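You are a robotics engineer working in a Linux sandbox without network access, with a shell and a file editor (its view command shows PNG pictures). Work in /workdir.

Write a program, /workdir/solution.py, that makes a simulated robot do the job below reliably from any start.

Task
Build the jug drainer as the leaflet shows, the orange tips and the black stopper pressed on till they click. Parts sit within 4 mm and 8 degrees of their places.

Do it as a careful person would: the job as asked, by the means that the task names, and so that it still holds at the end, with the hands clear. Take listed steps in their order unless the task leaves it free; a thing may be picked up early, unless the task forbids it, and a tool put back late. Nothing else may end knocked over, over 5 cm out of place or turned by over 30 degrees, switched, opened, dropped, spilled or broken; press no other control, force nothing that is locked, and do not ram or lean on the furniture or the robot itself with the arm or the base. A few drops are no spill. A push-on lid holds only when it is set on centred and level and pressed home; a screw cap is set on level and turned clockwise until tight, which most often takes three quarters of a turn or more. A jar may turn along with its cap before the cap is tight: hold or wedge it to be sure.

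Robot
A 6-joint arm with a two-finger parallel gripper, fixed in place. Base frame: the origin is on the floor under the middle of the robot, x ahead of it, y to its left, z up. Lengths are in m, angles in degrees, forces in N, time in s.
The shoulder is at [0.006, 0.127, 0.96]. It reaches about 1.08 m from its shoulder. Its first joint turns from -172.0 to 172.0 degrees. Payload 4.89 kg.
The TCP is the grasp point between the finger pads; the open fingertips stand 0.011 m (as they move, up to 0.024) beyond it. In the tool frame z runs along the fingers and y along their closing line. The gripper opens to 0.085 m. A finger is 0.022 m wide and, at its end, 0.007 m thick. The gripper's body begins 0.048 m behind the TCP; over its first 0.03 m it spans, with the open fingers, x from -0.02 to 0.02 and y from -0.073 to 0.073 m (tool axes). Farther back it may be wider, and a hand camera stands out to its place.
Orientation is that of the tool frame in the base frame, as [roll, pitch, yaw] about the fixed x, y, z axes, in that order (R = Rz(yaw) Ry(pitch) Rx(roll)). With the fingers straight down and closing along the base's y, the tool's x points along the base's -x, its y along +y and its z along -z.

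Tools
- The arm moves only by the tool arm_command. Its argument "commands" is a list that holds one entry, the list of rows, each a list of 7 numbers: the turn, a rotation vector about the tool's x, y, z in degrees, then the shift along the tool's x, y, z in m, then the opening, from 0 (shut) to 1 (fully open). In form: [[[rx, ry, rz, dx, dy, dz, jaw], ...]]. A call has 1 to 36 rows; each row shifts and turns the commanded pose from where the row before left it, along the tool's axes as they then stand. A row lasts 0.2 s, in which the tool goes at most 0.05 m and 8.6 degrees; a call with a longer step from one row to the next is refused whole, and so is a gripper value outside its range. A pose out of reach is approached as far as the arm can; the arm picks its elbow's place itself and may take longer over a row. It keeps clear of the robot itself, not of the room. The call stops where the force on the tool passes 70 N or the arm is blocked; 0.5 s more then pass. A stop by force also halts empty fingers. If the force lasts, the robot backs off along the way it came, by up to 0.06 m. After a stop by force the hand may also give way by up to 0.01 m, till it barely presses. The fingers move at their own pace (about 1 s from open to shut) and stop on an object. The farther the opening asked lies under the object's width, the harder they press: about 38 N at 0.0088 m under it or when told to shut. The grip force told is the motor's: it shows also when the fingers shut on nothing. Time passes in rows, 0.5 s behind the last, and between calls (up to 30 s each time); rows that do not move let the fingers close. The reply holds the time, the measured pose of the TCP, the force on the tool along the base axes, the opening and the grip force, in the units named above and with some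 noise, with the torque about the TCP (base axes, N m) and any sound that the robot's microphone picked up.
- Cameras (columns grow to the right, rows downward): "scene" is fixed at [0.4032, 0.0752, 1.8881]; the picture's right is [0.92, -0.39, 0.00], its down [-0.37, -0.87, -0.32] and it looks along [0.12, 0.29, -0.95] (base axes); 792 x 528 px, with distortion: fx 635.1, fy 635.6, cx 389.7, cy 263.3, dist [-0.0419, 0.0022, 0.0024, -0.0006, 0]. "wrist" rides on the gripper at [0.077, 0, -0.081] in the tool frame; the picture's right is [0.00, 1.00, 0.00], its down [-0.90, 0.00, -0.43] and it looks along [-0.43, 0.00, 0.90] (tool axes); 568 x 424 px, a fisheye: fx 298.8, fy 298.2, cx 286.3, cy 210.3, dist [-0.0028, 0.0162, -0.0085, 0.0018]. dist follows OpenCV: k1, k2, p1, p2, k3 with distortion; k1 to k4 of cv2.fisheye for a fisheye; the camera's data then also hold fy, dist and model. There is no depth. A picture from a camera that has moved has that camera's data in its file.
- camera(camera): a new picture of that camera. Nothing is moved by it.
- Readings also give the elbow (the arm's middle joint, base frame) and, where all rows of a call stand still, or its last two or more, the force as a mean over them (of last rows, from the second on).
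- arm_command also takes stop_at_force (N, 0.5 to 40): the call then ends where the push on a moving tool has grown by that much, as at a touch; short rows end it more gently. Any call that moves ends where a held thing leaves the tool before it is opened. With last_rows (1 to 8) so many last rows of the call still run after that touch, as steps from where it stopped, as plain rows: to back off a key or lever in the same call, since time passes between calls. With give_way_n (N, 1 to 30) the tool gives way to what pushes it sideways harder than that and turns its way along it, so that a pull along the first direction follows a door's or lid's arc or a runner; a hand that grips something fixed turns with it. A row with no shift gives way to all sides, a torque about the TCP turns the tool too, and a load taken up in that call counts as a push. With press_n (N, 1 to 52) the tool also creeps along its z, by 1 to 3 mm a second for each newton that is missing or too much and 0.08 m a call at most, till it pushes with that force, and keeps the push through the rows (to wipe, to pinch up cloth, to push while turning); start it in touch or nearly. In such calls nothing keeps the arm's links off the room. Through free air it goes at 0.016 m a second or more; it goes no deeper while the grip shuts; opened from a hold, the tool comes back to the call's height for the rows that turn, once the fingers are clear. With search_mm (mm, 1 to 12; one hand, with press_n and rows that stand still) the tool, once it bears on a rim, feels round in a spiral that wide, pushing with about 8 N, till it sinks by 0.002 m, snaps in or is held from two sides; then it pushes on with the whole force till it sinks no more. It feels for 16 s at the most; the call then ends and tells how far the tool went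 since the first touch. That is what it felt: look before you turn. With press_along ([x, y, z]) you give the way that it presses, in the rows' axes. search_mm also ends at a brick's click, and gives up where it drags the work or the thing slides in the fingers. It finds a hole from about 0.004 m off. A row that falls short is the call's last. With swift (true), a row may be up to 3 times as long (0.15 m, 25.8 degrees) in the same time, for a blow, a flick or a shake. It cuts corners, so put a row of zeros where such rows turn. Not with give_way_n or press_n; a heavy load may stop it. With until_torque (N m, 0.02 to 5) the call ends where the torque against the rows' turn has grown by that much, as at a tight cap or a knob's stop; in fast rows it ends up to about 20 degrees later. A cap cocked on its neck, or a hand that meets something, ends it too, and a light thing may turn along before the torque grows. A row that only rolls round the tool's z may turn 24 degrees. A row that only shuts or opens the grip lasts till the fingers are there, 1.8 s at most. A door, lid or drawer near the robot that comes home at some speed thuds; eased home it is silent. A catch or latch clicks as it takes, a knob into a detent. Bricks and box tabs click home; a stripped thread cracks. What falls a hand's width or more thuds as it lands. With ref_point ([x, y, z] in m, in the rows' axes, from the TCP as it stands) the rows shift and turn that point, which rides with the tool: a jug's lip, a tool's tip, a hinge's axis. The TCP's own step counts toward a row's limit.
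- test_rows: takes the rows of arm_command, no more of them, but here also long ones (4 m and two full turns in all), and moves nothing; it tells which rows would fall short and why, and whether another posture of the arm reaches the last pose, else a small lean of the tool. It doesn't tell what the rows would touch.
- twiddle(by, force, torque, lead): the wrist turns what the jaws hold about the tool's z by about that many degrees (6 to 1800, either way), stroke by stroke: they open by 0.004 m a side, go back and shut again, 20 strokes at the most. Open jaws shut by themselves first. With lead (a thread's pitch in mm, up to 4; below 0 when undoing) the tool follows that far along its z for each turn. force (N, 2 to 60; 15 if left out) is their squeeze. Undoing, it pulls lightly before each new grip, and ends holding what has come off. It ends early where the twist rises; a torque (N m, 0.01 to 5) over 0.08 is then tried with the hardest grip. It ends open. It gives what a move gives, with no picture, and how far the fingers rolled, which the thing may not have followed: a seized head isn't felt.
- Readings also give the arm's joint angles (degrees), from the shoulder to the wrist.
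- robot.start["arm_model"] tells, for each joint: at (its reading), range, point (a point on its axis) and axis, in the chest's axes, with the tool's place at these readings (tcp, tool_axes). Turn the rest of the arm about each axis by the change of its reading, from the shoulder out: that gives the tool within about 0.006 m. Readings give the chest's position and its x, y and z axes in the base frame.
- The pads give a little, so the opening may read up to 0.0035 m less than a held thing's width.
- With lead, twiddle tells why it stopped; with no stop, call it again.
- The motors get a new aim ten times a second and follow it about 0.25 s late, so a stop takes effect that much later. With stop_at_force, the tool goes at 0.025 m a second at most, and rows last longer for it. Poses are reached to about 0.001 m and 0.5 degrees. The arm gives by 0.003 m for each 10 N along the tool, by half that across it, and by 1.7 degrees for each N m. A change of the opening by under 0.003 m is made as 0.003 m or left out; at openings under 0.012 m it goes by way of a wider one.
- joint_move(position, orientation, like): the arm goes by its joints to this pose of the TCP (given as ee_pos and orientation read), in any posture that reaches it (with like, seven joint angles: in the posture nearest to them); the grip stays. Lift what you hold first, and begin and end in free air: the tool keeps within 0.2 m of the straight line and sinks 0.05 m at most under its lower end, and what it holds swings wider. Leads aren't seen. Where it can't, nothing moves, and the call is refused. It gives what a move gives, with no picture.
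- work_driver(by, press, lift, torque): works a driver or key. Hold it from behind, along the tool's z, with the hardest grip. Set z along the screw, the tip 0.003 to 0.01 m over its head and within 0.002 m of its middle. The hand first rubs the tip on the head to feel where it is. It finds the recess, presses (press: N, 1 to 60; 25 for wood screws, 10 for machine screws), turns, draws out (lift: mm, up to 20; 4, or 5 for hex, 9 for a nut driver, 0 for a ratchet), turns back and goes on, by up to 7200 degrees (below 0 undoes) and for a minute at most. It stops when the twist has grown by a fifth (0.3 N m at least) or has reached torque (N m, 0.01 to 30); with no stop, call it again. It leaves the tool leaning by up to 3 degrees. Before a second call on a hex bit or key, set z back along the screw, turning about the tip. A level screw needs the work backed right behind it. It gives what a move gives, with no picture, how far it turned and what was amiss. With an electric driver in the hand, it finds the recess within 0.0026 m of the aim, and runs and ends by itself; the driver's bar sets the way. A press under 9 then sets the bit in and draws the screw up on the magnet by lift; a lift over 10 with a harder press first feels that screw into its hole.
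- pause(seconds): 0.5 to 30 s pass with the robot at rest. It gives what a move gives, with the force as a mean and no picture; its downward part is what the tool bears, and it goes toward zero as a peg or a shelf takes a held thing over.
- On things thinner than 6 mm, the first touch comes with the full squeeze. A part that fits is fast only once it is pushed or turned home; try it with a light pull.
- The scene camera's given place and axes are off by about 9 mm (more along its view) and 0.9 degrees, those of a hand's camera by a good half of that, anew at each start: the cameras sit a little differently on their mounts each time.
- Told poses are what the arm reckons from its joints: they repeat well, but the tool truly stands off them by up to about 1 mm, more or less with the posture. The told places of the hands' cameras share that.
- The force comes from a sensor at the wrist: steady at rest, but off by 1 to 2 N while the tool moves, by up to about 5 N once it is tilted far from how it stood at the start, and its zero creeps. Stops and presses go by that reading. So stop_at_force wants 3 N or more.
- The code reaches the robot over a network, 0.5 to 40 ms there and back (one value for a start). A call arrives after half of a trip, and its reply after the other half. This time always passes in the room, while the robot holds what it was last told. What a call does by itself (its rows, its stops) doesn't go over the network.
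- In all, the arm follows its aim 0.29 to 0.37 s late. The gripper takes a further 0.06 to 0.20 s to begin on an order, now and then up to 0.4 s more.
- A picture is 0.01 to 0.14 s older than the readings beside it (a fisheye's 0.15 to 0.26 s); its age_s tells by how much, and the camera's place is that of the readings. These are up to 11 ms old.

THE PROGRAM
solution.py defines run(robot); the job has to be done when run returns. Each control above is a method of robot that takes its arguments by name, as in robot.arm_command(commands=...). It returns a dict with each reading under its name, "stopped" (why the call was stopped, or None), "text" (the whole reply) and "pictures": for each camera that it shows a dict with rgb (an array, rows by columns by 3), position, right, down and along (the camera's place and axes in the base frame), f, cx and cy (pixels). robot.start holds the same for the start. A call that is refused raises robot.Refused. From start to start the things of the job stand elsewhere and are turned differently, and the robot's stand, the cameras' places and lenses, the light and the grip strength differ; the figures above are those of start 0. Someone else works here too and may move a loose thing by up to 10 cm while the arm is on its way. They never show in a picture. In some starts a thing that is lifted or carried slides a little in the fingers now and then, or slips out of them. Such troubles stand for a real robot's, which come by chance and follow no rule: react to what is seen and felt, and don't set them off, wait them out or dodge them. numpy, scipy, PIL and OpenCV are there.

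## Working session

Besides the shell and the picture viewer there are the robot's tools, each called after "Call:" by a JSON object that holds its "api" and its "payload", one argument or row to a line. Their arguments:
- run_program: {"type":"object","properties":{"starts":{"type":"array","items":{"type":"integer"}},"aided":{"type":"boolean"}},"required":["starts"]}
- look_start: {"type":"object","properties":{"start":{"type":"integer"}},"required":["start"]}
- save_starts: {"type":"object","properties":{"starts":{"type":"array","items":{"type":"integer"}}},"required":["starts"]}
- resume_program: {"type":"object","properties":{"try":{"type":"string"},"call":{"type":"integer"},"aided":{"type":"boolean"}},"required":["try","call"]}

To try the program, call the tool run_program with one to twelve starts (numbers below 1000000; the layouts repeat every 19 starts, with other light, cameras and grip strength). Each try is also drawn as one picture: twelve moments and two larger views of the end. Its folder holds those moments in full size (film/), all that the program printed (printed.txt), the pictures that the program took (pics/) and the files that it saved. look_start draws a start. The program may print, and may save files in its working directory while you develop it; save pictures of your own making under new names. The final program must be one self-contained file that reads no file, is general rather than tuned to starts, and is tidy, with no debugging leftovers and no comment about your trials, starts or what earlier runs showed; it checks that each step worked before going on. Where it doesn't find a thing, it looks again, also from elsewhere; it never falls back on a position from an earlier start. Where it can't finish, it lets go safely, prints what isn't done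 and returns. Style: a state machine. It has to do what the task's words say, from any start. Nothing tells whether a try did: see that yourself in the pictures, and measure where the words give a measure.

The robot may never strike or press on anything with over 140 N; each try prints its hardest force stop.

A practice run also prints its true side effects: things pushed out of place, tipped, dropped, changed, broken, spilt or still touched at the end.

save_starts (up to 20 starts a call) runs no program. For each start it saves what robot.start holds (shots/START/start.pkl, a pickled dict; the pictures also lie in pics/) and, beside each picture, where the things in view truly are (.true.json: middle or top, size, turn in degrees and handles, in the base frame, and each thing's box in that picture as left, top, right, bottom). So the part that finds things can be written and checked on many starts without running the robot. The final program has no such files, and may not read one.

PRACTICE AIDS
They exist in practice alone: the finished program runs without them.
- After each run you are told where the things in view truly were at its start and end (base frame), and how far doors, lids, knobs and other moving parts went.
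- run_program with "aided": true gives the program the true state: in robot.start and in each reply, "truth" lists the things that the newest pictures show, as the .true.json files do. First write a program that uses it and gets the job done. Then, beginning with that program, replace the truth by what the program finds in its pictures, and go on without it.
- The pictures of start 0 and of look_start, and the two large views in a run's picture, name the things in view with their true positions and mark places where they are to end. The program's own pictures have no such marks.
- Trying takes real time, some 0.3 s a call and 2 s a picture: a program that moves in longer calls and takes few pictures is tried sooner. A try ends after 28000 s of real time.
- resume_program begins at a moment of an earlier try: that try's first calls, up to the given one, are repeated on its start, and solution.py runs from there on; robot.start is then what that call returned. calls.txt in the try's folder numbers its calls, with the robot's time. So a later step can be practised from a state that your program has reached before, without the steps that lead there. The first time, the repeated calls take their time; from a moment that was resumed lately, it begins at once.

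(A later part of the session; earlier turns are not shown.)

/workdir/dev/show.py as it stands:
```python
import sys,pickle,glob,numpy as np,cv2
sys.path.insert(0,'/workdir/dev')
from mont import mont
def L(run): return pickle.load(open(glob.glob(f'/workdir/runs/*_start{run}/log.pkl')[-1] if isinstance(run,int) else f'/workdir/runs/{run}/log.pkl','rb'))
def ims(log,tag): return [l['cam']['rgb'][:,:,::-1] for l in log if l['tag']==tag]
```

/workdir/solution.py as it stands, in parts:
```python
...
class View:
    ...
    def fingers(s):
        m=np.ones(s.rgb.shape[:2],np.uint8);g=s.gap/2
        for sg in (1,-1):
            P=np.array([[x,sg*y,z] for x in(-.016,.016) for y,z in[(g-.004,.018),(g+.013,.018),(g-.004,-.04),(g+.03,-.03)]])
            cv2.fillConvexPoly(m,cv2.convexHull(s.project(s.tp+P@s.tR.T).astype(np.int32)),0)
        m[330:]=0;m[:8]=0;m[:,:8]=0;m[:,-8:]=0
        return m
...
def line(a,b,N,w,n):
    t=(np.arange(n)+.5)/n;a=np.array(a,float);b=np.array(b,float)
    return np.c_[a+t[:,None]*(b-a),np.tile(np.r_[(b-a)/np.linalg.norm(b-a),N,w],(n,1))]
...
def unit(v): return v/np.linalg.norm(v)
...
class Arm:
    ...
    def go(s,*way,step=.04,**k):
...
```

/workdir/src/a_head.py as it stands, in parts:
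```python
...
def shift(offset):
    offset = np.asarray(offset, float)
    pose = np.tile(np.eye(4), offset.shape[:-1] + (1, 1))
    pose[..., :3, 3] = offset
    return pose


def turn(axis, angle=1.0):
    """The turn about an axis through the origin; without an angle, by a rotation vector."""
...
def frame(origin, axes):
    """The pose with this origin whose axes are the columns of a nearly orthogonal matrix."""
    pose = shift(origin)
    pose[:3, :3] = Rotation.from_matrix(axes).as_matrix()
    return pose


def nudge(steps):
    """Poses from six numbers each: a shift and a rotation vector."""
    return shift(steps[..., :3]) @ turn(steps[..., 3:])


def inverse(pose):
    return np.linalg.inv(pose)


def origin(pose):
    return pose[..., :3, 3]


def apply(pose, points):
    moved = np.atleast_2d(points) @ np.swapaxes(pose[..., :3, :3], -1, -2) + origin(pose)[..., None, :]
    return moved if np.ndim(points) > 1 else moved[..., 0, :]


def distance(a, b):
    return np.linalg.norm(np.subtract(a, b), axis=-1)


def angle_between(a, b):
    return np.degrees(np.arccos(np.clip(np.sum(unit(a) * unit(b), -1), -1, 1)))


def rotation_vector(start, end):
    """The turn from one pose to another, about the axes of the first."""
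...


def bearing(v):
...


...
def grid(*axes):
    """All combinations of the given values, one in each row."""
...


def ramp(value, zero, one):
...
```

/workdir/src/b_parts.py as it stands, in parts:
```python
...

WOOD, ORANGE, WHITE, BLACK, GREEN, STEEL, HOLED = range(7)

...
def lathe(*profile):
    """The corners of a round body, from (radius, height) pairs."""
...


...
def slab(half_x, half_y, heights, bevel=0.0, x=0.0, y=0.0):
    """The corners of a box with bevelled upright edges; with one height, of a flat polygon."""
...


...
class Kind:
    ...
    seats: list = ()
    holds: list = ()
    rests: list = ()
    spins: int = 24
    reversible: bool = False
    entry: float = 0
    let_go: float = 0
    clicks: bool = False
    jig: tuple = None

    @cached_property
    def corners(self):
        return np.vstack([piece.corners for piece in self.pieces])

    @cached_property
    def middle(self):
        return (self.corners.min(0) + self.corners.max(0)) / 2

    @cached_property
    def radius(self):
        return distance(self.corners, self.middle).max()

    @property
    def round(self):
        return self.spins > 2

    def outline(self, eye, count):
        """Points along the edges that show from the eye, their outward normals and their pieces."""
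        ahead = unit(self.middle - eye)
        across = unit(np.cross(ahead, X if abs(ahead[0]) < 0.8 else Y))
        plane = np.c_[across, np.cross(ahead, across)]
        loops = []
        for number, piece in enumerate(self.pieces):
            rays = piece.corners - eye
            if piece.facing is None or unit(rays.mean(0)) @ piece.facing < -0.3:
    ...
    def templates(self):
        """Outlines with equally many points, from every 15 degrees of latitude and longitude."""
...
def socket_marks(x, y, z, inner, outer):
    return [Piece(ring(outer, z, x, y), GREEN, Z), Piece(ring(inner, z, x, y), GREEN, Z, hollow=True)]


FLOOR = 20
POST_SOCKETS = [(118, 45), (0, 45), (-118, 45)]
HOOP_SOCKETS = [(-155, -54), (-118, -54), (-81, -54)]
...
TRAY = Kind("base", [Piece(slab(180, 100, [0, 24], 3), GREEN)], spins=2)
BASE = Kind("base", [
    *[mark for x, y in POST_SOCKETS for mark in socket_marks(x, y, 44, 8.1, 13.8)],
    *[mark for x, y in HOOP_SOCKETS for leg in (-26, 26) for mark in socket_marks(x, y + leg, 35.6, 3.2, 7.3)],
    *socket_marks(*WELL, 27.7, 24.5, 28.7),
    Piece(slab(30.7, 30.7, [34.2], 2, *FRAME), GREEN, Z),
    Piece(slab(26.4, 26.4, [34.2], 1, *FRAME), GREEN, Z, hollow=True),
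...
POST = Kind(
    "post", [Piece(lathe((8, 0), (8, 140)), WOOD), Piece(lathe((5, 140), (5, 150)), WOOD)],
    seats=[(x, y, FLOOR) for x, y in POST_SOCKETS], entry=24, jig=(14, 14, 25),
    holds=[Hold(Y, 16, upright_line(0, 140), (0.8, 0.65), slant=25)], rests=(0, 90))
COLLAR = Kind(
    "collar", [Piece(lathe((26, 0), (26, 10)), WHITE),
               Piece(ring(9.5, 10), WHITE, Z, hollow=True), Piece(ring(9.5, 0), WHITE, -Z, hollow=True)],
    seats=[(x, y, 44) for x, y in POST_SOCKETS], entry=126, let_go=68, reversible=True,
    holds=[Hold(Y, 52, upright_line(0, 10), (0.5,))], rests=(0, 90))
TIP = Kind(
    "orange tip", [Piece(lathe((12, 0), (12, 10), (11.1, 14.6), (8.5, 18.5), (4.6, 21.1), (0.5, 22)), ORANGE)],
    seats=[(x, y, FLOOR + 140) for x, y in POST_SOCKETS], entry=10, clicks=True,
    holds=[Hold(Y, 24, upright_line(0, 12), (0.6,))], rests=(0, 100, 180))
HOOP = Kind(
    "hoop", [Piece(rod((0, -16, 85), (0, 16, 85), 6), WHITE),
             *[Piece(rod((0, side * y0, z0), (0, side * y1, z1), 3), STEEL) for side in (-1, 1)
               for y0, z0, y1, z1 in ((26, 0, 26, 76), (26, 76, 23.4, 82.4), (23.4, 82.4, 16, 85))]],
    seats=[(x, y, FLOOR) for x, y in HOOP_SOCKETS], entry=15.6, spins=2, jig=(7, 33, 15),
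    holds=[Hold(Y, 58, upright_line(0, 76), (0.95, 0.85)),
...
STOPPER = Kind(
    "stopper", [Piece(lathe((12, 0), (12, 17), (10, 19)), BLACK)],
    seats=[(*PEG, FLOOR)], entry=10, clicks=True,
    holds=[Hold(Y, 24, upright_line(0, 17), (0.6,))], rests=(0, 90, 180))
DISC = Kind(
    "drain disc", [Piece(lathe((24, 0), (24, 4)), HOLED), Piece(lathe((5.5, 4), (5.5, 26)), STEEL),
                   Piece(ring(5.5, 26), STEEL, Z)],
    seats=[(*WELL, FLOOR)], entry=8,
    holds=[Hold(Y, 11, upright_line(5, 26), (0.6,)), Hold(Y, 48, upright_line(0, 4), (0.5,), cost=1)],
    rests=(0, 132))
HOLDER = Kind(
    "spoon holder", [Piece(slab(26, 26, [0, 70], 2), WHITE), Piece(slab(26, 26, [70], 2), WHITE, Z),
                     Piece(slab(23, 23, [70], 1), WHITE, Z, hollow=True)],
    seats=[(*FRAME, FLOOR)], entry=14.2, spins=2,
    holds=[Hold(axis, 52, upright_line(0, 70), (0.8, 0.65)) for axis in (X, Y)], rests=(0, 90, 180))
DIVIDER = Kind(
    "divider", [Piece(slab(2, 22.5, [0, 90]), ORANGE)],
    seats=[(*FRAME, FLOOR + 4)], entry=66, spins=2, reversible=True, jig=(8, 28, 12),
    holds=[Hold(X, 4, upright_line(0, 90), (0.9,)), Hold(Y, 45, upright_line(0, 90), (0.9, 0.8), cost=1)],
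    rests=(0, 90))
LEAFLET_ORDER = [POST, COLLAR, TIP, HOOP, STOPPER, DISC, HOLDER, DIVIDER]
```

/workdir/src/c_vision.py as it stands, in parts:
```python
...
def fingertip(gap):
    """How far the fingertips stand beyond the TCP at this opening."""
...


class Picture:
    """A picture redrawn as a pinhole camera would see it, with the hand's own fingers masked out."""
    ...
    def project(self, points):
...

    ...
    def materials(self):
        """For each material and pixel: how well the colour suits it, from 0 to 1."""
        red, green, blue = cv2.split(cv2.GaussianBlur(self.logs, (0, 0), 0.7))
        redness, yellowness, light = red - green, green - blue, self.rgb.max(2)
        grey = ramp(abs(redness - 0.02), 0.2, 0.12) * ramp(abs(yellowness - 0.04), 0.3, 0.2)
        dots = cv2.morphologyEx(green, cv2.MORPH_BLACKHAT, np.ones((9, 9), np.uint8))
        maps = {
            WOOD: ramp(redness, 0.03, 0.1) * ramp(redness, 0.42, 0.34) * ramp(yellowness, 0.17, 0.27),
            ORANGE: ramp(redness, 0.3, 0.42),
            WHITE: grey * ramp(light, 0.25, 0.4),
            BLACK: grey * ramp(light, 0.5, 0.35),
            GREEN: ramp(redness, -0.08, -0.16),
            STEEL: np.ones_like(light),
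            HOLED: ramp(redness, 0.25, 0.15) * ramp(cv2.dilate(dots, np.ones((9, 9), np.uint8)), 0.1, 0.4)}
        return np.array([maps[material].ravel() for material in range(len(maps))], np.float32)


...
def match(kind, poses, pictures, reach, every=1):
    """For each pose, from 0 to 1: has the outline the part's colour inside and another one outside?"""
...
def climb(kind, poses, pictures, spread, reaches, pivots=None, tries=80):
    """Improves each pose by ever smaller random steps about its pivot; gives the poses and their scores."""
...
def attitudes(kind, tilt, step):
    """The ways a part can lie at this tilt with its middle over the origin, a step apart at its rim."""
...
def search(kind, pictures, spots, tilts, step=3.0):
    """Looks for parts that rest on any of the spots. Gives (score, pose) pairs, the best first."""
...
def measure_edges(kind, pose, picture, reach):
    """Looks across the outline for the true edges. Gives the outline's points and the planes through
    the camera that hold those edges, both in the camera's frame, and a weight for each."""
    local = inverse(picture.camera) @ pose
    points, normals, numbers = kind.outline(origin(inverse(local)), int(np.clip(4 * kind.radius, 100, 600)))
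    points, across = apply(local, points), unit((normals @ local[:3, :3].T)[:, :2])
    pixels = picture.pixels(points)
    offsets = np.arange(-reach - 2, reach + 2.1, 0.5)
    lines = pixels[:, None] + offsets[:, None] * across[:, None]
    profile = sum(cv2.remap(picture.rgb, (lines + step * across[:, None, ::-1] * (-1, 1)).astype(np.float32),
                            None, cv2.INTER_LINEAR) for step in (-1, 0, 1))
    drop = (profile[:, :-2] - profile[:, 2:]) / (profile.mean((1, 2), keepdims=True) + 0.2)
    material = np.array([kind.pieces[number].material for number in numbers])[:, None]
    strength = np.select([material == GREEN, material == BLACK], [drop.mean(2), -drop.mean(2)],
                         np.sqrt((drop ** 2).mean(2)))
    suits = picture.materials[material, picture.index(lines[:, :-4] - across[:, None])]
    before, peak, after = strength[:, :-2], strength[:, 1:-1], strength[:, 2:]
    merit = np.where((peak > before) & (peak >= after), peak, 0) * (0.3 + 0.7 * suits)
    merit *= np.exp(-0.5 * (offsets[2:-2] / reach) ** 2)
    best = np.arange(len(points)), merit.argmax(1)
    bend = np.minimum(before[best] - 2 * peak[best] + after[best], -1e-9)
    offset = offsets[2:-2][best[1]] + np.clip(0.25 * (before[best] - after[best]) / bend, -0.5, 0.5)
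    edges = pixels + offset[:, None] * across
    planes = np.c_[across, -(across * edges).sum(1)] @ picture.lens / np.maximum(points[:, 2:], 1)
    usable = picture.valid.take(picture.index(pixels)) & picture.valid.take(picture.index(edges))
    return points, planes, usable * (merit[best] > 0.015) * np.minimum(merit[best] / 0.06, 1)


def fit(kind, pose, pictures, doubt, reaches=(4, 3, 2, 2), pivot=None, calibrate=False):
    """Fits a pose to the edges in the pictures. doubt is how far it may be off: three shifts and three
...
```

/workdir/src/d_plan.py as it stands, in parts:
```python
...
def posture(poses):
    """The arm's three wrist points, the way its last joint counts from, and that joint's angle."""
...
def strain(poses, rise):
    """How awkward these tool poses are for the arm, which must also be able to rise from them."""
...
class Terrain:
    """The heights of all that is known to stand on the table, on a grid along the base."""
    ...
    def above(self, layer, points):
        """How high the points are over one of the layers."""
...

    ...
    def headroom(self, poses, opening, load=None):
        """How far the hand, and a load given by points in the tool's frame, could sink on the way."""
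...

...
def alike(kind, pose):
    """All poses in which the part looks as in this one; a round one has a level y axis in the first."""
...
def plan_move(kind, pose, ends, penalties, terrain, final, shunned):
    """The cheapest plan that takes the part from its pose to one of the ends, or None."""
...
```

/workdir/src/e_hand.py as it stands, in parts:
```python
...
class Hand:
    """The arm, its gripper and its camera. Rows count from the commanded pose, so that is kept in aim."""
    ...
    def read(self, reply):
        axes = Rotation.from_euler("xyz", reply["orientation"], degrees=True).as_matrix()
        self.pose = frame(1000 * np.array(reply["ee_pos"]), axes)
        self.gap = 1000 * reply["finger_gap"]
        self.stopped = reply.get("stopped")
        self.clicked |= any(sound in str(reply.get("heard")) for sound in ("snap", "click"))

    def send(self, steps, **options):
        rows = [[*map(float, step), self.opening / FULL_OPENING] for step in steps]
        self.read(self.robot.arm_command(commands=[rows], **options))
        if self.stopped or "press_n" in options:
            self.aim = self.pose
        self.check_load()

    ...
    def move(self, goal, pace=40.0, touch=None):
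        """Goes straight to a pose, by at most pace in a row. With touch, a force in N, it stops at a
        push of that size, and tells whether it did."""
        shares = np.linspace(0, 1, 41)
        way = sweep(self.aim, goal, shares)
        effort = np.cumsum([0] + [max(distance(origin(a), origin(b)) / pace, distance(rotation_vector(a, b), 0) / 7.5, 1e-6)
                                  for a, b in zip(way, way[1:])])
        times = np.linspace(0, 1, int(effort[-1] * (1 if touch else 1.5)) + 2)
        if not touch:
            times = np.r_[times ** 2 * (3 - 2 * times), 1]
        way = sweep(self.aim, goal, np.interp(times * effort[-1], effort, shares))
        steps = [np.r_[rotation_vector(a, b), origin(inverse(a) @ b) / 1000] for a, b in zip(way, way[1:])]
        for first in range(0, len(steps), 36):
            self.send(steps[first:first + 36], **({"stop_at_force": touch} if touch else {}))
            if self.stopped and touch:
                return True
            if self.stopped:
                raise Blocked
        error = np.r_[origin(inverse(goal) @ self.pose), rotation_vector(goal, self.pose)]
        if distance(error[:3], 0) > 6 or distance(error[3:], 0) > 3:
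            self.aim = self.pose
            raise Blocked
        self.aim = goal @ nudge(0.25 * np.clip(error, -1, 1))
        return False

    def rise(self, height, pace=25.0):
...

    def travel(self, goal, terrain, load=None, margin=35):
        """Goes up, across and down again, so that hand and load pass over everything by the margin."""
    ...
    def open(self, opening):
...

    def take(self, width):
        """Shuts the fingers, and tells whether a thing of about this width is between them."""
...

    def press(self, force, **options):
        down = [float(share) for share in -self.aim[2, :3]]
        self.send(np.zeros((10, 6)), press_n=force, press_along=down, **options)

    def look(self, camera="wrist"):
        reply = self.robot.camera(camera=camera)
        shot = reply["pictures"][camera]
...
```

```bash
cd /workdir/src; python - <<'E'
s=open('b_parts.py').read()
s=s.replace("WOOD, ORANGE, WHITE, BLACK, GREEN, STEEL, HOLED = range(7)","WOOD, ORANGE, WHITE, BLACK, GREEN, RIM, STEEL, HOLED = range(8)")
s=s.replace("GREEN, Z","RIM, Z")
s=s.replace('''    def outline(self''','''    @cached_property
    def flip(self):
        return shift(self.middle) @ turn(Y, 180) @ shift(-self.middle)

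    @cached_property
    def surface(self):
        return self.templates[::29, :, :3].reshape(-1, 3)

    def outline(self''')
s=s.replace("    jig: tuple = None\n","    jig: tuple = None\n    least_score: float = 0.45\n")
open('b_parts.py','w').write(s)
s=open('c_vision.py').read()
s=s.replace("            STEEL: np.ones_like(light),","            RIM: ramp(redness, -0.02, -0.1),\n            STEEL: np.ones_like(light),").replace("material == GREEN","material == RIM")
s+='''def level(pose):
    """The same pose with its z straight up."""
    return shift(origin(pose)) @ turn(Z, bearing(pose[:3, 0]))


def refine(kind, pose, pictures):
    """The pose of a part as exactly as close pictures tell it, and its score."""
    sway = np.degrees(2 / kind.radius)
    poses = np.array([pose] if kind.reversible else [pose, pose @ kind.flip])
    poses, scores = climb(kind, poses, pictures, [1.5, 1.5, 2.5, sway, sway, sway], [2, 2, 1.5, 1.5, 1.5, 1.2], tries=200)
    pose = fit(kind, poses[scores.argmax()], pictures, [2, 2, 2, sway, sway, sway])
    return pose, match(kind, pose[None], pictures, 1.5)[0]


def find_boards(kit, pictures):
    """The top corners of the wooden boards that the parts are laid out on."""
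    xs, ys = np.arange(-750, 750, 3), np.arange(-220, 190, 3)
    points = apply(kit, grid(xs, ys, [BOARD_HEIGHT]))
    wood, seen = np.zeros((2, len(points)))
    for picture in pictures:
        index = picture.index(picture.project(points))
        weight = picture.valid.take(index) * ramp(unit(apply(inverse(picture.camera), points))[:, 2], 0.7, 0.9)
        wood += weight * picture.materials[WOOD, index]
        seen += weight
    mask = (wood > 0.5 * seen + 0.05).astype(np.uint8).reshape(len(xs), len(ys))
    mask = cv2.morphologyEx(mask, cv2.MORPH_OPEN, np.ones((3, 3)))
    boards = []
    for contour in cv2.findContours(mask, cv2.RETR_EXTERNAL, cv2.CHAIN_APPROX_SIMPLE)[0]:
        filled = cv2.morphologyEx(cv2.fillPoly(np.zeros_like(mask), [contour], 1), cv2.MORPH_OPEN, np.ones((7, 7)))
        if filled.sum() > 1500:
            cells = cv2.boxPoints(cv2.minAreaRect(np.argwhere(filled).astype(np.float32)))
            boards.append(apply(kit, np.c_[3 * cells + (xs[0], ys[0]), np.full(4, BOARD_HEIGHT)]))
    return boards


'''
open('c_vision.py','w').write(s)
s=open('b_parts.py').read()
s=s.replace("FLOOR = 20\n","BOARD_HEIGHT = 9\nFLOOR = 20\n")
open('b_parts.py','w').write(s)
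s=open('e_hand.py').read()
s=s.replace('''press_n=force, press_along=down, **options)
''','''press_n=force, press_along=down, **options)
        self.send([np.r_[0, 0, 0, -np.array(down) * 0.0004 * max(self.force[2], 0)], np.zeros(6)])
        self.aim = self.pose
''').replace('''        self.stopped = reply.get''','''        self.force = np.array(reply["ft_force"])
        self.stopped = reply.get''').replace('if self.stopped or "press_n" in options:','if self.stopped:')
s=s.replace('''        self.aim = goal @ nudge(0.25 * np.clip(error, -1, 1))''','''        self.aim = goal @ nudge(error * (1 if distance(error[:3], 0) > 2.5 else 0.25))''')
open('e_hand.py','w').write(s)
E
cat > f_job.py <<'E'
# ---------------------------------------------------------------- the job

@dataclass(eq=False)
class Part:
    """A part that has been seen: its last known pose, and the number of its seat once it is built in."""
    kind: Kind
    pose: np.ndarray
    seat: int = None

    @property
    def middle(self):
        return apply(self.pose, self.kind.middle)

    @property
    def tilt(self):
        tilt = angle_between(self.pose[:3, 2], Z)
        return min(tilt, 180 - tilt) if self.kind.reversible else tilt


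class Builder:
    """The state machine. Each state is a method that returns the next one, or None at the end.

    find_base > calibrate > survey > choose > locate > pick > carry > align > insert > verify > choose ...
    A part that cannot go straight to its seat passes through set_down and is located anew; one that
    has not clicked passes through press_home. A slip leads to recover, a blocked arm to back_off.
    When no step is left, inspect looks the drainer over; give_up ends a job that cannot be finished.
    """
    MOST_ATTEMPTS = 14
    TABLE_HEIGHTS = (670, 710, 750)

    def __init__(self, robot):
        self.robot = robot
        self.hand = Hand(robot)
        self.base = self.kit = None
        self.boards, self.jigs, self.parts, self.phantoms, self.shunned = [], [], [], [], []
        self.kind = self.seat = self.part = self.plan = None
        self.attempts = self.surveys = self.inspections = self.insertions = 0

    def run(self):
        state = self.find_base
        while state:
            try:
                state = state()
            except Slipped:
                state = self.recover
            except (Blocked, self.robot.Refused):
                state = self.back_off

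    # ------------------------------------------------------------ what is known

    def terrain(self, without=None):
        pieces = [apply(part.pose, piece.corners) for part in self.parts if part is not without
                  for piece in part.kind.pieces if piece.facing is None]
        return Terrain(self.kit, self.boards, self.base, self.jigs + pieces)

    def open_steps(self):
        built = {(part.kind, part.seat) for part in self.parts}
        return [(kind, seat) for kind in LEAFLET_ORDER for seat in range(len(kind.seats)) if (kind, seat) not in built]

    def seat_pose(self, kind, seat):
        return self.base @ shift(kind.seats[seat])

    def is_new(self, candidate):
        """Is this neither another known part, nor a jig, nor a place that has proved empty?"""
        others = [part for part in self.parts + self.phantoms if part is not self.part]
        taken = [part.middle for part in others] + [jig.mean(0) for jig in self.jigs]
        return all(distance(candidate.middle, place) > 16 for place in taken) and \
            all(distance(candidate.middle, part.middle) > 30 for part in others if part.kind is candidate.kind)

    def candidates(self, kind, pictures, spots, tilts):
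        """The parts of this kind that the pictures show and that are not known yet, the surest first."""
        found = (Part(kind, pose) for score, pose in search(kind, pictures, spots, tilts) if score > kind.least_score)
        return (part for part in found if self.is_new(part))

    def spots_near(self, point, radius):
        offsets = grid(*[np.arange(-radius, radius + 1, 3)] * 2)
        return self.terrain().spots(apply(inverse(self.kit), point)[:2] + offsets[distance(offsets, 0) <= radius])

    # ------------------------------------------------------------ looking

    def look_at(self, target, reach, heading=0, lean=0, side=0):
        """Takes a picture of a point from about this distance and direction, as near as the arm can get."""
        terrain = self.terrain()
        changes = grid([0, -30, 30], [0, -12, 12, 24, 36], [0, -10, 10, -20, 20], [1, 1.15, 1.35, 1.6, 2])
        turns = (turn(Z, bearing(self.kit[:3, 1]) + heading + changes[:, 0]) @ turn(Y, 180)
                 @ turn(X, side + changes[:, 2]) @ turn(Y, -lean - changes[:, 1]))
        poses = shift(target) @ turns @ shift(-CAMERA - reach * changes[:, 3:] * unit(np.array([-0.2, 0, 1])))
        cost = (abs(changes[:, :3]) / (40, 20, 15)).sum(1) + 4 * np.log(changes[:, 3]) + strain(poses, 40)
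        cost += np.maximum(30 - terrain.headroom(poses, FULL_OPENING), 0) / 2
        self.hand.travel(poses[cost.argmin()], terrain, margin=25)
        self.hand.open(FULL_OPENING)
        return self.hand.look()

    def look_closely(self, part, reach=170):
        return [self.look_at(part.middle, reach + part.kind.radius, side=side) for side in (-18, 18)]

    def adopt_base(self, pose):
        self.base = level(pose)
        away = self.base[:3, 1] @ (origin(self.base) - SHOULDER) > 0
        self.kit = self.base if away else self.base @ turn(Z, 180)

    # ------------------------------------------------------------ states: finding the kit

    def find_base(self):
        hand, home = self.hand, self.hand.pose
        spots = grid(np.arange(-300, 1000, 16), np.arange(-1000, 1000, 16), self.TABLE_HEIGHTS)
        spots = spots[abs(distance(spots[:, :2], 0) - 700) < 350]
        for swing in (0, 35, -35, 70, -70):
            hand.move(shift(120 * Z) @ turn(Z, swing) @ home)
            for picture in (hand.look("scene"), hand.look()):
                score, pose = max(search(TRAY, [picture], spots, [0], step=16), key=lambda pair: pair[0])
                if score < 0.25:
                    continue
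                self.adopt_base(pose)
                pictures = [self.look_at(origin(self.base), 400, side=side) for side in (-15, 15)]
                near = origin(self.base) + grid(*[np.arange(-90, 91, 10)] * 2, np.arange(-60, 61, 20))
                score, pose = search(TRAY, pictures, near, [0], step=8)[0]
                if score > TRAY.least_score:
                    self.adopt_base(pose)
                    hand.white = np.mean([picture.white for picture in pictures], 0)
                    return self.calibrate
        return self.give_up

    def calibrate(self):
        """Fits the camera's mount together with the base, and finds which way round the base stands."""
        pictures = [self.look_at(apply(self.kit, (0, -10, FLOOR)), 260, *direction)
                    for direction in ((0, -25, 0), (80, -15, 15), (0, 10, 0), (-80, -15, -15))]
        tray = fit(TRAY, self.base, pictures, [9, 9, 9, 0.01, 0.01, 3], (16, 12, 8, 6, 4), calibrate=True)
        ways = tray @ turn(Z, [0, 180])
        ways, scores = climb(BASE, ways, pictures, [2, 2, 2, 0, 0, 0.3], [2, 2, 1.5, 1.5])
        base = fit(BASE, ways[scores.argmax()], pictures, [5, 5, 5, 0.01, 0.01, 1], (6, 4, 3, 2, 2, 2), calibrate=True)
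        if match(BASE, base[None], pictures, 1.5)[0] < BASE.least_score:
            return self.give_up
        self.hand.mount = inverse(pictures[0].told) @ pictures[0].camera
        self.adopt_base(base)
        return self.survey

    def survey(self):
        """Scans the table for the boards and for every part that is not built in yet."""
        self.surveys += 1
        self.hand.rise(max(origin(self.kit)[2] + 220 - origin(self.hand.aim)[2], 0))
        lean, stagger = ((0, 0), (-15, 60), (12, -40))[(self.surveys - 1) % 3]
        pictures = [self.look_at(apply(self.kit, (x + stagger, -35, 0)), 330, lean=lean) for x in range(-480, 600, 118)]
        self.boards = find_boards(self.kit, pictures)
        self.parts, self.part = [part for part in self.parts if part.seat is not None], None
        spots = self.terrain().spots(grid(np.arange(-660, 720, 3), np.arange(-200, 170, 3)))
        for kind in (COLLAR, TIP, HOLDER, POST, DIVIDER, HOOP, STOPPER, DISC):
            wanted = sum(step[0] is kind for step in self.open_steps())
            found = self.candidates(kind, pictures, spots, kind.rests if self.surveys > 1 else [0])
            for _, part in zip(range(wanted), found):
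                self.parts.append(part)
                if kind.jig and self.surveys == 1:
                    self.jigs.append(apply(level(part.pose), slab(*kind.jig[:2], [0, kind.jig[2]])))
        return self.choose

    # ------------------------------------------------------------ states: building in one part

    def choose(self):
        """Takes up the leaflet's next step, with the nearest loose part of its kind."""
        steps = self.open_steps()
        if not steps:
            return self.inspect
        if steps[0] != (self.kind, self.seat):
            (self.kind, self.seat), self.attempts, self.shunned, self.part = steps[0], 0, [], None
        self.attempts += 1
        if self.attempts > self.MOST_ATTEMPTS:
            return self.give_up
        loose = [part for part in self.parts if part.kind is self.kind and part.seat is None]
        if not loose:
            self.attempts += 2
            return self.survey
        if self.part not in loose:
            self.part = min(loose, key=lambda part: distance(part.middle, origin(self.base)))
        return self.locate

    def locate(self):
        """Measures the part from close by. If it is not where it was, looks for it round about."""
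        part, kind = self.part, self.kind
        pictures = self.look_closely(part)
        spots = self.spots_near(part.middle, 12)
        lowest = apply(part.pose, kind.corners)[:, 2].min()
        spots = np.vstack([spots, spots * (1, 1, 0) + lowest * Z])
        seen = next(self.candidates(kind, pictures, spots, kind.rests), None)
        if seen is None:
            return self.seek
        part.pose, score = refine(kind, seen.pose, pictures)
        return self.pick if score > kind.least_score else self.seek

    def seek(self):
        """Looks for the part in the neighbourhood of its last place."""
        place = self.part.middle * (1, 1, 0) + origin(self.kit) * Z
        self.parts.remove(self.part)
        self.hand.rise(max(origin(self.kit)[2] + 200 - origin(self.hand.aim)[2], 0))
        pictures = [self.look_at(place, 310, lean=lean, side=side) for lean, side in ((0, -20), (-22, 0), (0, 20))]
        spots = self.spots_near(place, 170)
        spots = np.vstack([spots, spots[spots[:, 2] > origin(self.kit)[2] + 15] + 13 * Z])
        self.part = next(self.candidates(self.kind, pictures, spots, self.kind.rests), None)
        if self.part:
            self.parts.append(self.part)
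        return self.choose

    def make_plan(self, terrain):
        """A plan that builds the part in, or else one that sets it down in a better way."""
        kind, part = self.kind, self.part
        ends = alike(kind, shift(kind.let_go * Z) @ self.seat_pose(kind, self.seat))
        direct = plan_move(kind, part.pose, ends, 0, terrain, True, self.shunned)
        if direct and direct.cost < 6:
            return direct
        places = terrain.spots(grid(np.arange(480, 680, 10), [-40, -20, 0]))
        around = terrain.above(terrain.heights, places[:, None] * (1, 1, 0) + origin(self.kit) * Z + lathe((0, 0), (40, 0), (70, 0), (100, 0)))
        place = places[((around < -1).sum(1) + distance(places, origin(self.kit)) / 100).argmin()]
        tilts = [tilt for tilt in (*kind.rests, *([35] if kind is DISC else [])) if tilt > 0 or not kind.jig]
        lying = [(tilt, turn(Z, yaw) @ attitudes(kind, tilt, 99)[0]) for tilt in tilts if tilt <= 100 for yaw in range(0, 360, 30)]
        ends = shift(place + Z) @ np.array([pose for _, pose in lying])
        detour = plan_move(kind, part.pose, ends, np.array([2 + tilt / 12 for tilt, _ in lying]), terrain, False, self.shunned)
        return min((plan for plan in (direct, detour) if plan), key=lambda plan: plan.cost, default=None)

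    def pick(self):
        hand, part, kind = self.hand, self.part, self.kind
        terrain = self.terrain(without=part)
        self.plan = plan = self.make_plan(terrain)
        if plan is None:
            return self.seek
        hand.travel(shift(55 * Z) @ plan.start @ plan.grip, self.terrain(), margin=25)
        picture = hand.look()
        pose = fit(kind, plan.start, [picture], [1.5, 1.5, 0.2, 0.3, 0.3, 0.5], (4, 3, 2))
        if match(kind, pose[None], [picture], 1.5)[0] < 0.6 * kind.least_score:
            return self.choose
        tool = pose @ plan.grip
        self.shunned.append(tool)
        hand.open(plan.width + SPARE_OPENING)
        hand.move(shift(28 * Z) @ tool)
        if hand.move(tool, 3, touch=5):
            if origin(hand.pose)[2] > origin(tool)[2] + 4:
                raise Blocked
            hand.rise(0.7 + fingertip(plan.width) - fingertip(hand.gap))
        if not hand.take(plan.width):
            hand.open(plan.width + SPARE_OPENING)
            raise Blocked
        self.shunned.pop()
        self.insertions = 0
        plan.grip = shift((origin(hand.pose) - origin(tool))[2] * pose[2, :3]) @ plan.grip
        hand.rise(20, 10)
        return self.carry if plan.final else self.set_down

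    def carry_to(self, pose):
        load = apply(inverse(self.plan.grip), self.kind.surface)
        self.hand.travel(pose @ self.plan.grip, self.terrain(without=self.part), load, margin=22)

    def carry(self):
        self.carry_to(shift((self.kind.entry - self.kind.let_go + 14) * Z) @ self.plan.end)
        return self.align

    def align(self):
        """Measures the base and how the part sits in the fingers, and brings the part over its seat."""
        hand, kind, plan = self.hand, self.kind, self.plan
        for _ in range(3):
            picture = hand.look()
            base = level(fit(BASE, self.base, [picture], [1, 1, 0.01, 0.01, 0.01, 0.1]))
            plan.end, self.base = base @ inverse(self.base) @ plan.end, base
            sideways = unit(hand.pose[:3, 1] * (1, 1, 0))
            pivot = frame(apply(hand.pose, 10 * Z), np.c_[np.cross(sideways, Z), sideways, Z])
            slips = grid([-2, 0, 2], [0], np.arange(-15, 4, 1.5), [0], np.arange(-12, 12.1, 1), [0])
            poses = pivot @ nudge(slips) @ inverse(pivot) @ hand.pose @ inverse(plan.grip)
            scores = match(kind, poses, [picture], 1.5) - distance(slips / (60, 1, 300, 1, 200, 1), 0)
            pose = fit(kind, poses[scores.argmax()], [picture], [0.7, 0.2, 2, 0.3, 1.5, 0.5], (3, 2, 2), pivot)
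            plan.grip = inverse(pose) @ hand.pose
            goal = shift((kind.entry - kind.let_go + 6) * Z) @ plan.end
            miss = distance(apply(pose, kind.corners)[:, :2], apply(goal, kind.corners)[:, :2]).max()
            hand.move(goal @ plan.grip, 10)
            if miss < 2:
                break
        return self.insert

    def insert(self):
        """Lowers the part till it touches, feels for its seat if it is not in, and lets go."""
        hand, kind, plan = self.hand, self.kind, self.plan
        goal = plan.end @ plan.grip
        hand.move(shift(-4 * Z) @ goal, 3 if kind.entry > 30 else 2, touch=5)
        if kind.clicks:
            hand.press(26, search_mm=3)
        elif origin(hand.pose)[2] > origin(goal)[2] + 3:
            hand.press(10, search_mm=4)
        if origin(hand.pose)[2] > origin(goal)[2] + max(kind.entry - kind.let_go - 3, 4) and not hand.clicked:
            self.insertions += 1
            hand.rise(14, 10)
            if self.insertions < 3:
                return self.align
            self.plan = self.parking_plan()
            return self.set_down
        self.part.pose = self.seat_pose(kind, self.seat)
        self.release()
        return self.press_home if kind.clicks and not hand.clicked else self.verify

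    def release(self):
        self.hand.open(self.plan.width + SPARE_OPENING)
        self.hand.aim = self.hand.pose
        self.hand.rise(50)

    def press_home(self):
        """Presses the part on from above with the shut fingers."""
        hand, terrain = self.hand, self.terrain(without=self.part)
        top = apply(self.part.pose, 2 * self.kind.middle) + fingertip(0) * Z
        tools = shift(top) @ turn(Z, np.arange(0, 360, 30)) @ turn(Y, 180)
        tool = tools[terrain.cost(tools, 0).argmin()]
        hand.travel(shift(22 * Z) @ tool, self.terrain(), margin=20)
        hand.open(0)
        if hand.move(shift(-3 * Z) @ tool, 2, touch=5):
            hand.press(38)
        hand.rise(40)
        return self.verify

    def set_down(self):
        self.carry_to(shift(16 * Z) @ self.plan.end)
        self.hand.move(shift(-4 * Z) @ self.plan.end @ self.plan.grip, 2, touch=4)
        self.part.pose = self.plan.end
        self.release()
        return self.choose

    def sits(self, part, seat, pictures):
        """Measures a part near a seat, and tells whether it sits in it."""
        kind, wanted = part.kind, self.seat_pose(part.kind, seat)
        poses = shift(np.arange(0, kind.entry + 6, 3)[:, None] * Z) @ wanted
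        best = poses[(match(kind, poses, pictures, 2) - np.arange(len(poses)) / 500).argmax()]
        pose = fit(kind, best, pictures, [1.5, 1.5, 2, 1, 1, 1])
        if match(kind, pose[None], pictures, 1.5)[0] < 0.6 * kind.least_score:
            return False
        part.pose = pose
        return distance(part.middle, apply(wanted, kind.middle)) < 3.5 and part.tilt < 6

    def verify(self):
        if self.sits(self.part, self.seat, self.look_closely(self.part)):
            self.part.seat = self.seat
        return self.choose

    # ------------------------------------------------------------ states: trouble and the end

    def recover(self):
        """A part has slipped out: lets it come to rest, and looks for it where it fell."""
        self.part.pose = self.hand.pose @ inverse(self.plan.grip)
        self.hand.open(self.plan.width + SPARE_OPENING)
        self.robot.pause(seconds=2)
        self.hand.rise(50)
        return self.seek

    def back_off(self):
        self.attempts += 1
        if self.attempts > self.MOST_ATTEMPTS or self.base is None:
            return self.give_up
        self.hand.rise(45, 10)
        if self.hand.held_width:
            return self.carry if self.plan.final else self.set_down
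        return self.choose

    def inspect(self):
        self.look_at(apply(self.kit, (0, 0, 60)), 380)
        print("The jug drainer is built.")

    def give_up(self):
        print("Not done:", ", ".join(f"{kind.name} {seat + 1}" for kind, seat in self.open_steps()))


def run(robot):
    Builder(robot).run()
E
cat > ../dev/y_dev.py <<'E'


# ======================= dev harness
import pickle as _pk, time as _tm, traceback as _tb
np.set_printoptions(precision=1,suppress=True,linewidth=200)
_LOG=[];_OUT=[];_B=[None];_ST=['']
def say(*a): _OUT.append(' '.join(str(x) for x in a))
class _Proxy:
    def __init__(s,r): s.r=r;s.start=r.start;s.Refused=r.Refused;s.last=r.start;s.n=0
    def __getattr__(s,name):
        f=getattr(s.r,name)
        def g(**k):
            s.n+=1
            try: o=f(**k)
            except s.r.Refused as e: say('   REFUSED',e);raise
            if 'ee_pos' in o: s.last=o
            if name=='camera':
                b=_B[0];c=dict(o['pictures'][k['camera']]);c['png']=cv2.imencode('.png',c.pop('rgb'))[1]
                _LOG.append(dict(tag=_ST[0],call=s.n,cam=c,tool=b.hand.pose,gap=b.hand.gap,truth=o.get('truth'),mount=b.hand.mount,white=b.hand.white,base=b.base,kind=b.kind and b.kind.name,seat=b.seat,pose=b.part and b.part.pose,grip=b.plan and b.plan.grip,keys=list(o)))
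            x={a:v for a,v in o.items() if a in('heard','stopped') and v or a.startswith('the tool')}
            if x or 'press_n' in k: say('   >',s.n,{a:v for a,v in k.items() if a!='commands'},str(x)[:230],o.get('ft_force'),'z %.1f'%(1000*o['ee_pos'][2]) if 'ee_pos' in o else '')
            return o
        return g
def _where(b,T,k):
    return '%s tilt %.0f'%(apply(inverse(b.kit)@T,k.middle),angle_between(T[:3,2],Z))
def _truth(b,kind,near):
    names={'post':'jug post','collar':'splash collar','orange tip':'post tip','hoop':'lid hoop','stopper':'drain stopper','divider':'holder divider'}
    c=[t for l in _LOG[-2:] for t in l['truth'] or [] if t['name']==names.get(kind.name,kind.name)]
    if not c: return ''
    t=min(c,key=lambda t:distance(np.array(t['centre'])*1000,near));return 'ERR %s true tilt %d'%(near-np.array(t['centre'])*1000,t['tilt'])
def _wrap(name):
    f=getattr(Builder,name)
    def g(b):
        _ST[0]=name;r=b.robot;t=_tm.process_time();say('%s call %d t=%.0f %s %s'%(name.upper(),r.n,r.last['clock'],b.kind.name if b.kind else '',b.seat))
        try: nxt=f(b)
        except (Slipped,Blocked) as e: say('   EXC',type(e).__name__,'err',origin(b.hand.pose),_tb.extract_tb(e.__traceback__)[1].line[:70]);raise
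        if name in('locate','verify','seek') and b.part: say('  ',_where(b,b.part.pose,b.kind),_truth(b,b.kind,b.part.middle),'seat',b.part.seat)
        if name=='calibrate': say('   mount',origin(b.hand.mount),rotation_vector(np.eye(4),b.hand.mount),'base',origin(b.base))
        if name=='survey':
            for p in b.parts: say('    ',p.kind.name,_where(b,p.pose,p.kind))
        if name=='pick' and b.plan:
            p=b.plan;say('   plan cost %.1f final %s w %s lean %.0f->%.0f gap %.1f'%(p.cost,p.final,p.width,angle_between((p.start@p.grip)[:3,2],-Z),angle_between((p.end@p.grip)[:3,2],-Z),b.hand.gap),origin(p.grip));b._g=p.grip
        if name=='align': d=inverse(b._g)@b.plan.grip;say('   slip',origin(d),rotation_vector(np.eye(4),d),'goal z %.1f'%origin(b.plan.end@b.plan.grip)[2])
        if _tm.process_time()-t>3: say('   cpu %.0f'%(_tm.process_time()-t))
        return _HOOK(b,name,nxt)
    setattr(Builder,name,g)
for _n in('find_base calibrate survey choose locate seek pick carry align insert press_home set_down verify recover back_off inspect give_up').split(): _wrap(_n)
_move=Hand.move
def _m(h,goal,pace=40.,touch=None):
    r=_move(h,goal,pace,touch);e=origin(h.pose)-origin(goal)
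    if not r and distance(e,0)>1.3: say('   lag',e,pace)
    return r
Hand.move=_m
def _HOOK(b,name,nxt): return nxt
def run(robot):
    r=_Proxy(robot);b=_B[0]=Builder(r)
    try: b.run()
    except Exception: say(_tb.format_exc());print(_tb.format_exc()[-600:])
    finally:
        _pk.dump(_LOG,open('log.pkl','wb'));open('o.txt','w').write('\n'.join(_OUT))
E
cat > ../dev/mk.sh <<'E'
#!/bin/bash
cd /workdir; cat src/[a-x]_*.py > solution.py
[ "$1" = final ] && exit
cat dev/y_dev.py >> solution.py
[ -n "$1" ] && cat "$1" >> solution.py
python -c "import solution"
E
chmod +x ../dev/mk.sh; cd /workdir
cat > dev/t4.py <<'E'
exec(open('/workdir/dev/tv.py').read())
import json
spots = grid(np.arange(-300, 1000, 16), np.arange(-1000, 1000, 16), (670,710,750));spots = spots[abs(distance(spots[:, :2], 0) - 700) < 350]
for k in range(int(sys.argv[1]),19,2):
    s=pickle.load(open(f'shots/{k}/start.pkl','rb'));tr=[t for f in glob.glob(f'shots/{k}/pics/*.true.json') for t in (lambda j:j['things'] if isinstance(j,dict) else j)(json.load(open(f))) if t['name']=='jug drainer base']
    h=Hand(type('R',(),dict(start=s)));o=''
    for p in(Picture(s['pictures']['scene'],np.eye(4)),Picture(s['pictures']['wrist'],np.eye(4),None,h.pose,h.gap)):
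        t=time.time();sc,T=search(TRAY,[p],spots,[0],16)[0];o+=' %.2f %s %.0f %.0fs|'%(sc,(apply(T,22*Z)-np.array(tr[0]['centre'])*1000).round(),(bearing(T[:3,0])-tr[0]['yaw']+90)%180-90,time.time()-t)
    print(k,o,s['joint angles'][-1],posture(h.pose)[2].round(1))
E
export OMP_NUM_THREADS=1 OPENBLAS_NUM_THREADS=1; python dev/t4.py 0 > /tmp/o0 & python dev/t4.py 1 > /tmp/o1; wait; cat /tmp/o0 /tmp/o1
```

```text
0  0.71 [20.  6. 11.] 3 1s| 0.86 [-18. -12.  36.] -2 1s| 22.9 22.9
2  0.88 [ 29.  11. -15.] -0 1s| 0.85 [  49.   70. -102.] -8 1s| -15.7 -15.7
4  0.81 [ 0. -0. 33.] 2 1s| 0.87 [  7.   1. -12.] -1 1s| -26.2 -26.1
6  0.49 [-94.  -4.  37.] -30 1s| 0.82 [ 19.   4. -26.] 2 1s| 9.3 9.3
8  0.78 [-46.  26.   8.] -9 1s| 0.87 [ 0. -9.  6.] -0 1s| 16.8 16.8
10  0.82 [-16.  -9.  28.] 1 1s| 0.74 [ 129.   86. -111.] -82 1s| -31.4 -31.4
12  0.85 [-17.   0.  33.] 1 1s| 0.87 [ 49.  33. -54.] 1 1s| -12.3 -12.4
14  0.82 [ -6. -22.  53.] 1 1s| 0.86 [ 22.  42. -61.] -2 1s| -33.4 -33.3
16  0.77 [ 3. -1. 27.] 1 1s| 0.86 [-13.  -2.  -2.] -1 1s| 49.2 49.1
18  0.82 [ 16. -36.  33.] -2 1s| 0.82 [ 19.  14. -42.] 7 1s| 53.8 53.8
1  0.83 [-2. -7. 25.] -2 1s| 0.84 [-7. -8. 11.] 1 1s| 47.6 47.6
3  0.46 [ -6. 196. -82.] -79 1s| 0.84 [-8. -2. 14.] 0 1s| 62.2 62.2
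5  0.55 [-10.  14. -29.] -1 1s| 0.84 [  3. -17.  22.] -0 1s| 16.3 16.3
7  0.51 [  6. -30.  48.] 2 1s| 0.84 [  1.  -2. -11.] -1 1s| 40.7 40.7
9  0.86 [ 35. -13. -23.] 2 1s| 0.87 [ -3. -11.   5.] 0 1s| 27.5 27.5
11  0.55 [ 38. -97. -63.] 85 1s| 0.84 [-1. -8.  9.] 1 1s| 32.0 32.0
13  0.58 [14.  5. 38.] 1 1s| 0.82 [  9.   3. -10.] -2 1s| 3.1 3.1
15  0.86 [ -4.  -9. -10.] -3 1s| 0.83 [-6. 11.  7.] -3 1s| 56.4 56.4
17  0.57 [-23.  13.   6.] -0 1s| 0.85 [-0. -3. 12.] 0 1s| 41.0 41.0
```

```bash
cd /workdir; python - <<'E'
s=open('src/f_job.py').read()
a=s.index("        spots = grid(np.arange(-300");b=s.index("    def calibrate")
s=s[:a]+'''        spots = grid(np.arange(-300, 1000, 16), np.arange(-1000, 1000, 16), [self.USUAL_TABLE_HEIGHT])
        spots = spots[abs(distance(spots[:, :2], 0) - 700) < 350]
        for swing in (0, 35, -35, 70, -70):
            hand.move(shift(100 * Z) @ turn(Z, swing) @ home)
            guesses = [(*search(TRAY, [picture], spots, [0], step=16)[0], origin(picture.camera))
                       for picture in (hand.look("scene"), hand.look())]
            for score, pose, eye in sorted(guesses, key=lambda guess: -guess[0]):
                if score < TRAY.least_score:
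                    break
                ray = origin(pose) - eye
                self.adopt_base(shift(ray / ray[2] * (self.USUAL_TABLE_HEIGHT - origin(pose)[2])) @ pose)
                pictures = [self.look_at(origin(self.base), 430, side=side) for side in (-15, 15)]
                near = origin(self.base) + grid(*[np.arange(-100, 101, 10)] * 2, np.arange(-60, 61, 20))
                score, pose = search(TRAY, pictures, near, [0], step=8)[0]
                if score > TRAY.least_score + 0.2:
                    self.adopt_base(pose)
                    hand.white = np.mean([picture.white for picture in pictures], 0)
                    return self.calibrate
        return self.give_up

'''+s[b:]
s=s.replace("TABLE_HEIGHTS = (670, 710, 750)","USUAL_TABLE_HEIGHT = 710")
open('src/f_job.py','w').write(s)
E
cat > dev/h_survey.py <<'E'
def _HOOK(b,name,nxt):
    if name=='survey':
        _ST[0]='close'
        for p in b.parts:
            if p.kind in(STOPPER,DISC,HOLDER,DIVIDER) or p is [q for q in b.parts if q.kind is p.kind][0]:
                b.kind=p.kind;b.part=p;b.look_closely(p)
        return None
    return nxt
E
dev/mk.sh dev/h_survey.py
```

```text
(no output)
```

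Call:
{"api": "run_program", "payload": {
  "starts": [0,3],
  "aided": true
}}

```text
start 0: the program ran to its end; ended at 25 s after 15 calls; force stops 0; side effects: none; picture: runs/010_start0/film.png
truly, at the start (base frame, m): jug drainer base middle [0.41, 0.556, 0.732], turned -45.0 degrees; jug post middle [0.158, 0.912, 0.794], turned -132.0 degrees; splash collar middle [0.111, 0.86, 0.724], turned -132.0 degrees; lid hoop middle [0.626, 0.267, 0.764], turned 130.0 degrees; jug post middle [0.222, 0.855, 0.794], turned -132.0 degrees; splash collar middle [0.175, 0.802, 0.724], turned -132.0 degrees; lid hoop middle [0.588, 0.313, 0.764], turned 130.0 degrees; jug post middle [0.286, 0.797, 0.794], turned -132.0 degrees; splash collar middle [0.24, 0.745, 0.724], turned -132.0 degrees; lid hoop middle [0.55, 0.36, 0.764], turned 130.0 degrees; drain disc middle [0.685, 0.155, 0.729], turned 107.0 degrees; spoon holder middle [0.639, 0.418, 0.754], turned 40.0 degrees; holder divider middle [0.697, 0.348, 0.764], turned 130.0 degrees; post tip middle [0.062, 0.804, 0.73], turned -132.0 degrees; post tip middle [0.126, 0.747, 0.73], turned -132.0 degrees; post tip middle [0.19, 0.69, 0.73], turned -132.0 degrees
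truly, at the end (base frame, m): jug drainer base middle [0.41, 0.556, 0.732], turned -45.0 degrees; jug post middle [0.158, 0.912, 0.794], turned -132.0 degrees; splash collar middle [0.111, 0.86, 0.724], turned -132.0 degrees; lid hoop middle [0.626, 0.267, 0.764], turned 130.0 degrees; jug post middle [0.222, 0.855, 0.794], turned -132.0 degrees; splash collar middle [0.175, 0.802, 0.724], turned -132.0 degrees; lid hoop middle [0.588, 0.313, 0.764], turned 130.0 degrees; jug post middle [0.286, 0.797, 0.794], turned -132.0 degrees; splash collar middle [0.24, 0.745, 0.724], turned -132.0 degrees; lid hoop middle [0.55, 0.36, 0.764], turned 130.0 degrees; drain disc middle [0.685, 0.155, 0.729], turned 107.0 degrees; spoon holder middle [0.639, 0.418, 0.754], turned 40.0 degrees; holder divider middle [0.697, 0.348, 0.764], turned 130.0 degrees; post tip middle [0.062, 0.804, 0.73], turned -132.0 degrees; post tip middle [0.126, 0.747, 0.73], turned -132.0 degrees; post tip middle [0.19, 0.69, 0.73], turned -132.0 degrees
tes
    points, normals, pieces = self.outline(self.middle + eye * max(1, self.radius / 100), 200)
                              ~~~~~~~~~~~~^^^^^^^^^^^^^^^^^^^^^^^^^^^^^^^^^^^^^^^^^^^^^^^^^^^^
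  File "solution.py", line 208, in outline
    found = np.vstack(found)
    return _nx.concatenate(arrs, 0, dtype=dtype, casting=casting)
           ~~~~~~~~~~~~~~~^^^^^^^^^^^^^^^^^^^^^^^^^^^^^^^^^^^^^^^
ValueError: need at least one array to concatenate

start 3: the program ran to its end; ended at 24 s after 15 calls; force stops 0; side effects: none; picture: runs/010_start3/film.png
truly, at the start (base frame, m): jug drainer base middle [0.373, 0.435, 0.732], turned -40.0 degrees; jug post middle [0.109, 0.812, 0.794], turned -143.0 degrees; splash collar middle [0.053, 0.77, 0.724], turned -143.0 degrees; lid hoop middle [0.594, 0.156, 0.764], turned 135.0 degrees; jug post middle [0.161, 0.743, 0.794], turned -143.0 degrees; splash collar middle [0.105, 0.701, 0.724], turned -143.0 degrees; lid hoop middle [0.552, 0.198, 0.764], turned 135.0 degrees; jug post middle [0.213, 0.675, 0.794], turned -143.0 degrees; splash collar middle [0.157, 0.633, 0.724], turned -143.0 degrees; lid hoop middle [0.509, 0.24, 0.764], turned 135.0 degrees; drain disc middle [0.687, 0.067, 0.728], turned 177.0 degrees; spoon holder middle [0.593, 0.307, 0.754], turned 45.0 degrees; holder divider middle [0.657, 0.243, 0.764], turned 135.0 degrees; post tip middle [-0.006, 0.725, 0.73], turned -143.0 degrees; post tip middle [0.046, 0.657, 0.73], turned -143.0 degrees; post tip middle [0.098, 0.588, 0.73], turned -143.0 degrees
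truly, at the end (base frame, m): jug drainer base middle [0.373, 0.435, 0.732], turned -40.0 degrees; jug post middle [0.109, 0.812, 0.794], turned -143.0 degrees; splash collar middle [0.053, 0.77, 0.724], turned -143.0 degrees; lid hoop middle [0.594, 0.156, 0.764], turned 135.0 degrees; jug post middle [0.161, 0.743, 0.794], turned -143.0 degrees; splash collar middle [0.105, 0.701, 0.724], turned -143.0 degrees; lid hoop middle [0.552, 0.198, 0.764], turned 135.0 degrees; jug post middle [0.213, 0.675, 0.794], turned -143.0 degrees; splash collar middle [0.157, 0.633, 0.724], turned -143.0 degrees; lid hoop middle [0.509, 0.24, 0.764], turned 135.0 degrees; drain disc middle [0.687, 0.067, 0.728], turned 177.0 degrees; spoon holder middle [0.593, 0.307, 0.754], turned 45.0 degrees; holder divider middle [0.657, 0.243, 0.764], turned 135.0 degrees; post tip middle [-0.006, 0.725, 0.73], turned -143.0 degrees; post tip middle [0.046, 0.657, 0.73], turned -143.0 degrees; post tip middle [0.098, 0.588, 0.73], turned -143.0 degrees
tes
    points, normals, pieces = self.outline(self.middle + eye * max(1, self.radius / 100), 200)
                              ~~~~~~~~~~~~^^^^^^^^^^^^^^^^^^^^^^^^^^^^^^^^^^^^^^^^^^^^^^^^^^^^
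  File "solution.py", line 208, in outline
    found = np.vstack(found)
    return _nx.concatenate(arrs, 0, dtype=dtype, casting=casting)
           ~~~~~~~~~~~~~~~^^^^^^^^^^^^^^^^^^^^^^^^^^^^^^^^^^^^^^^
ValueError: need at least one array to concatenate
```

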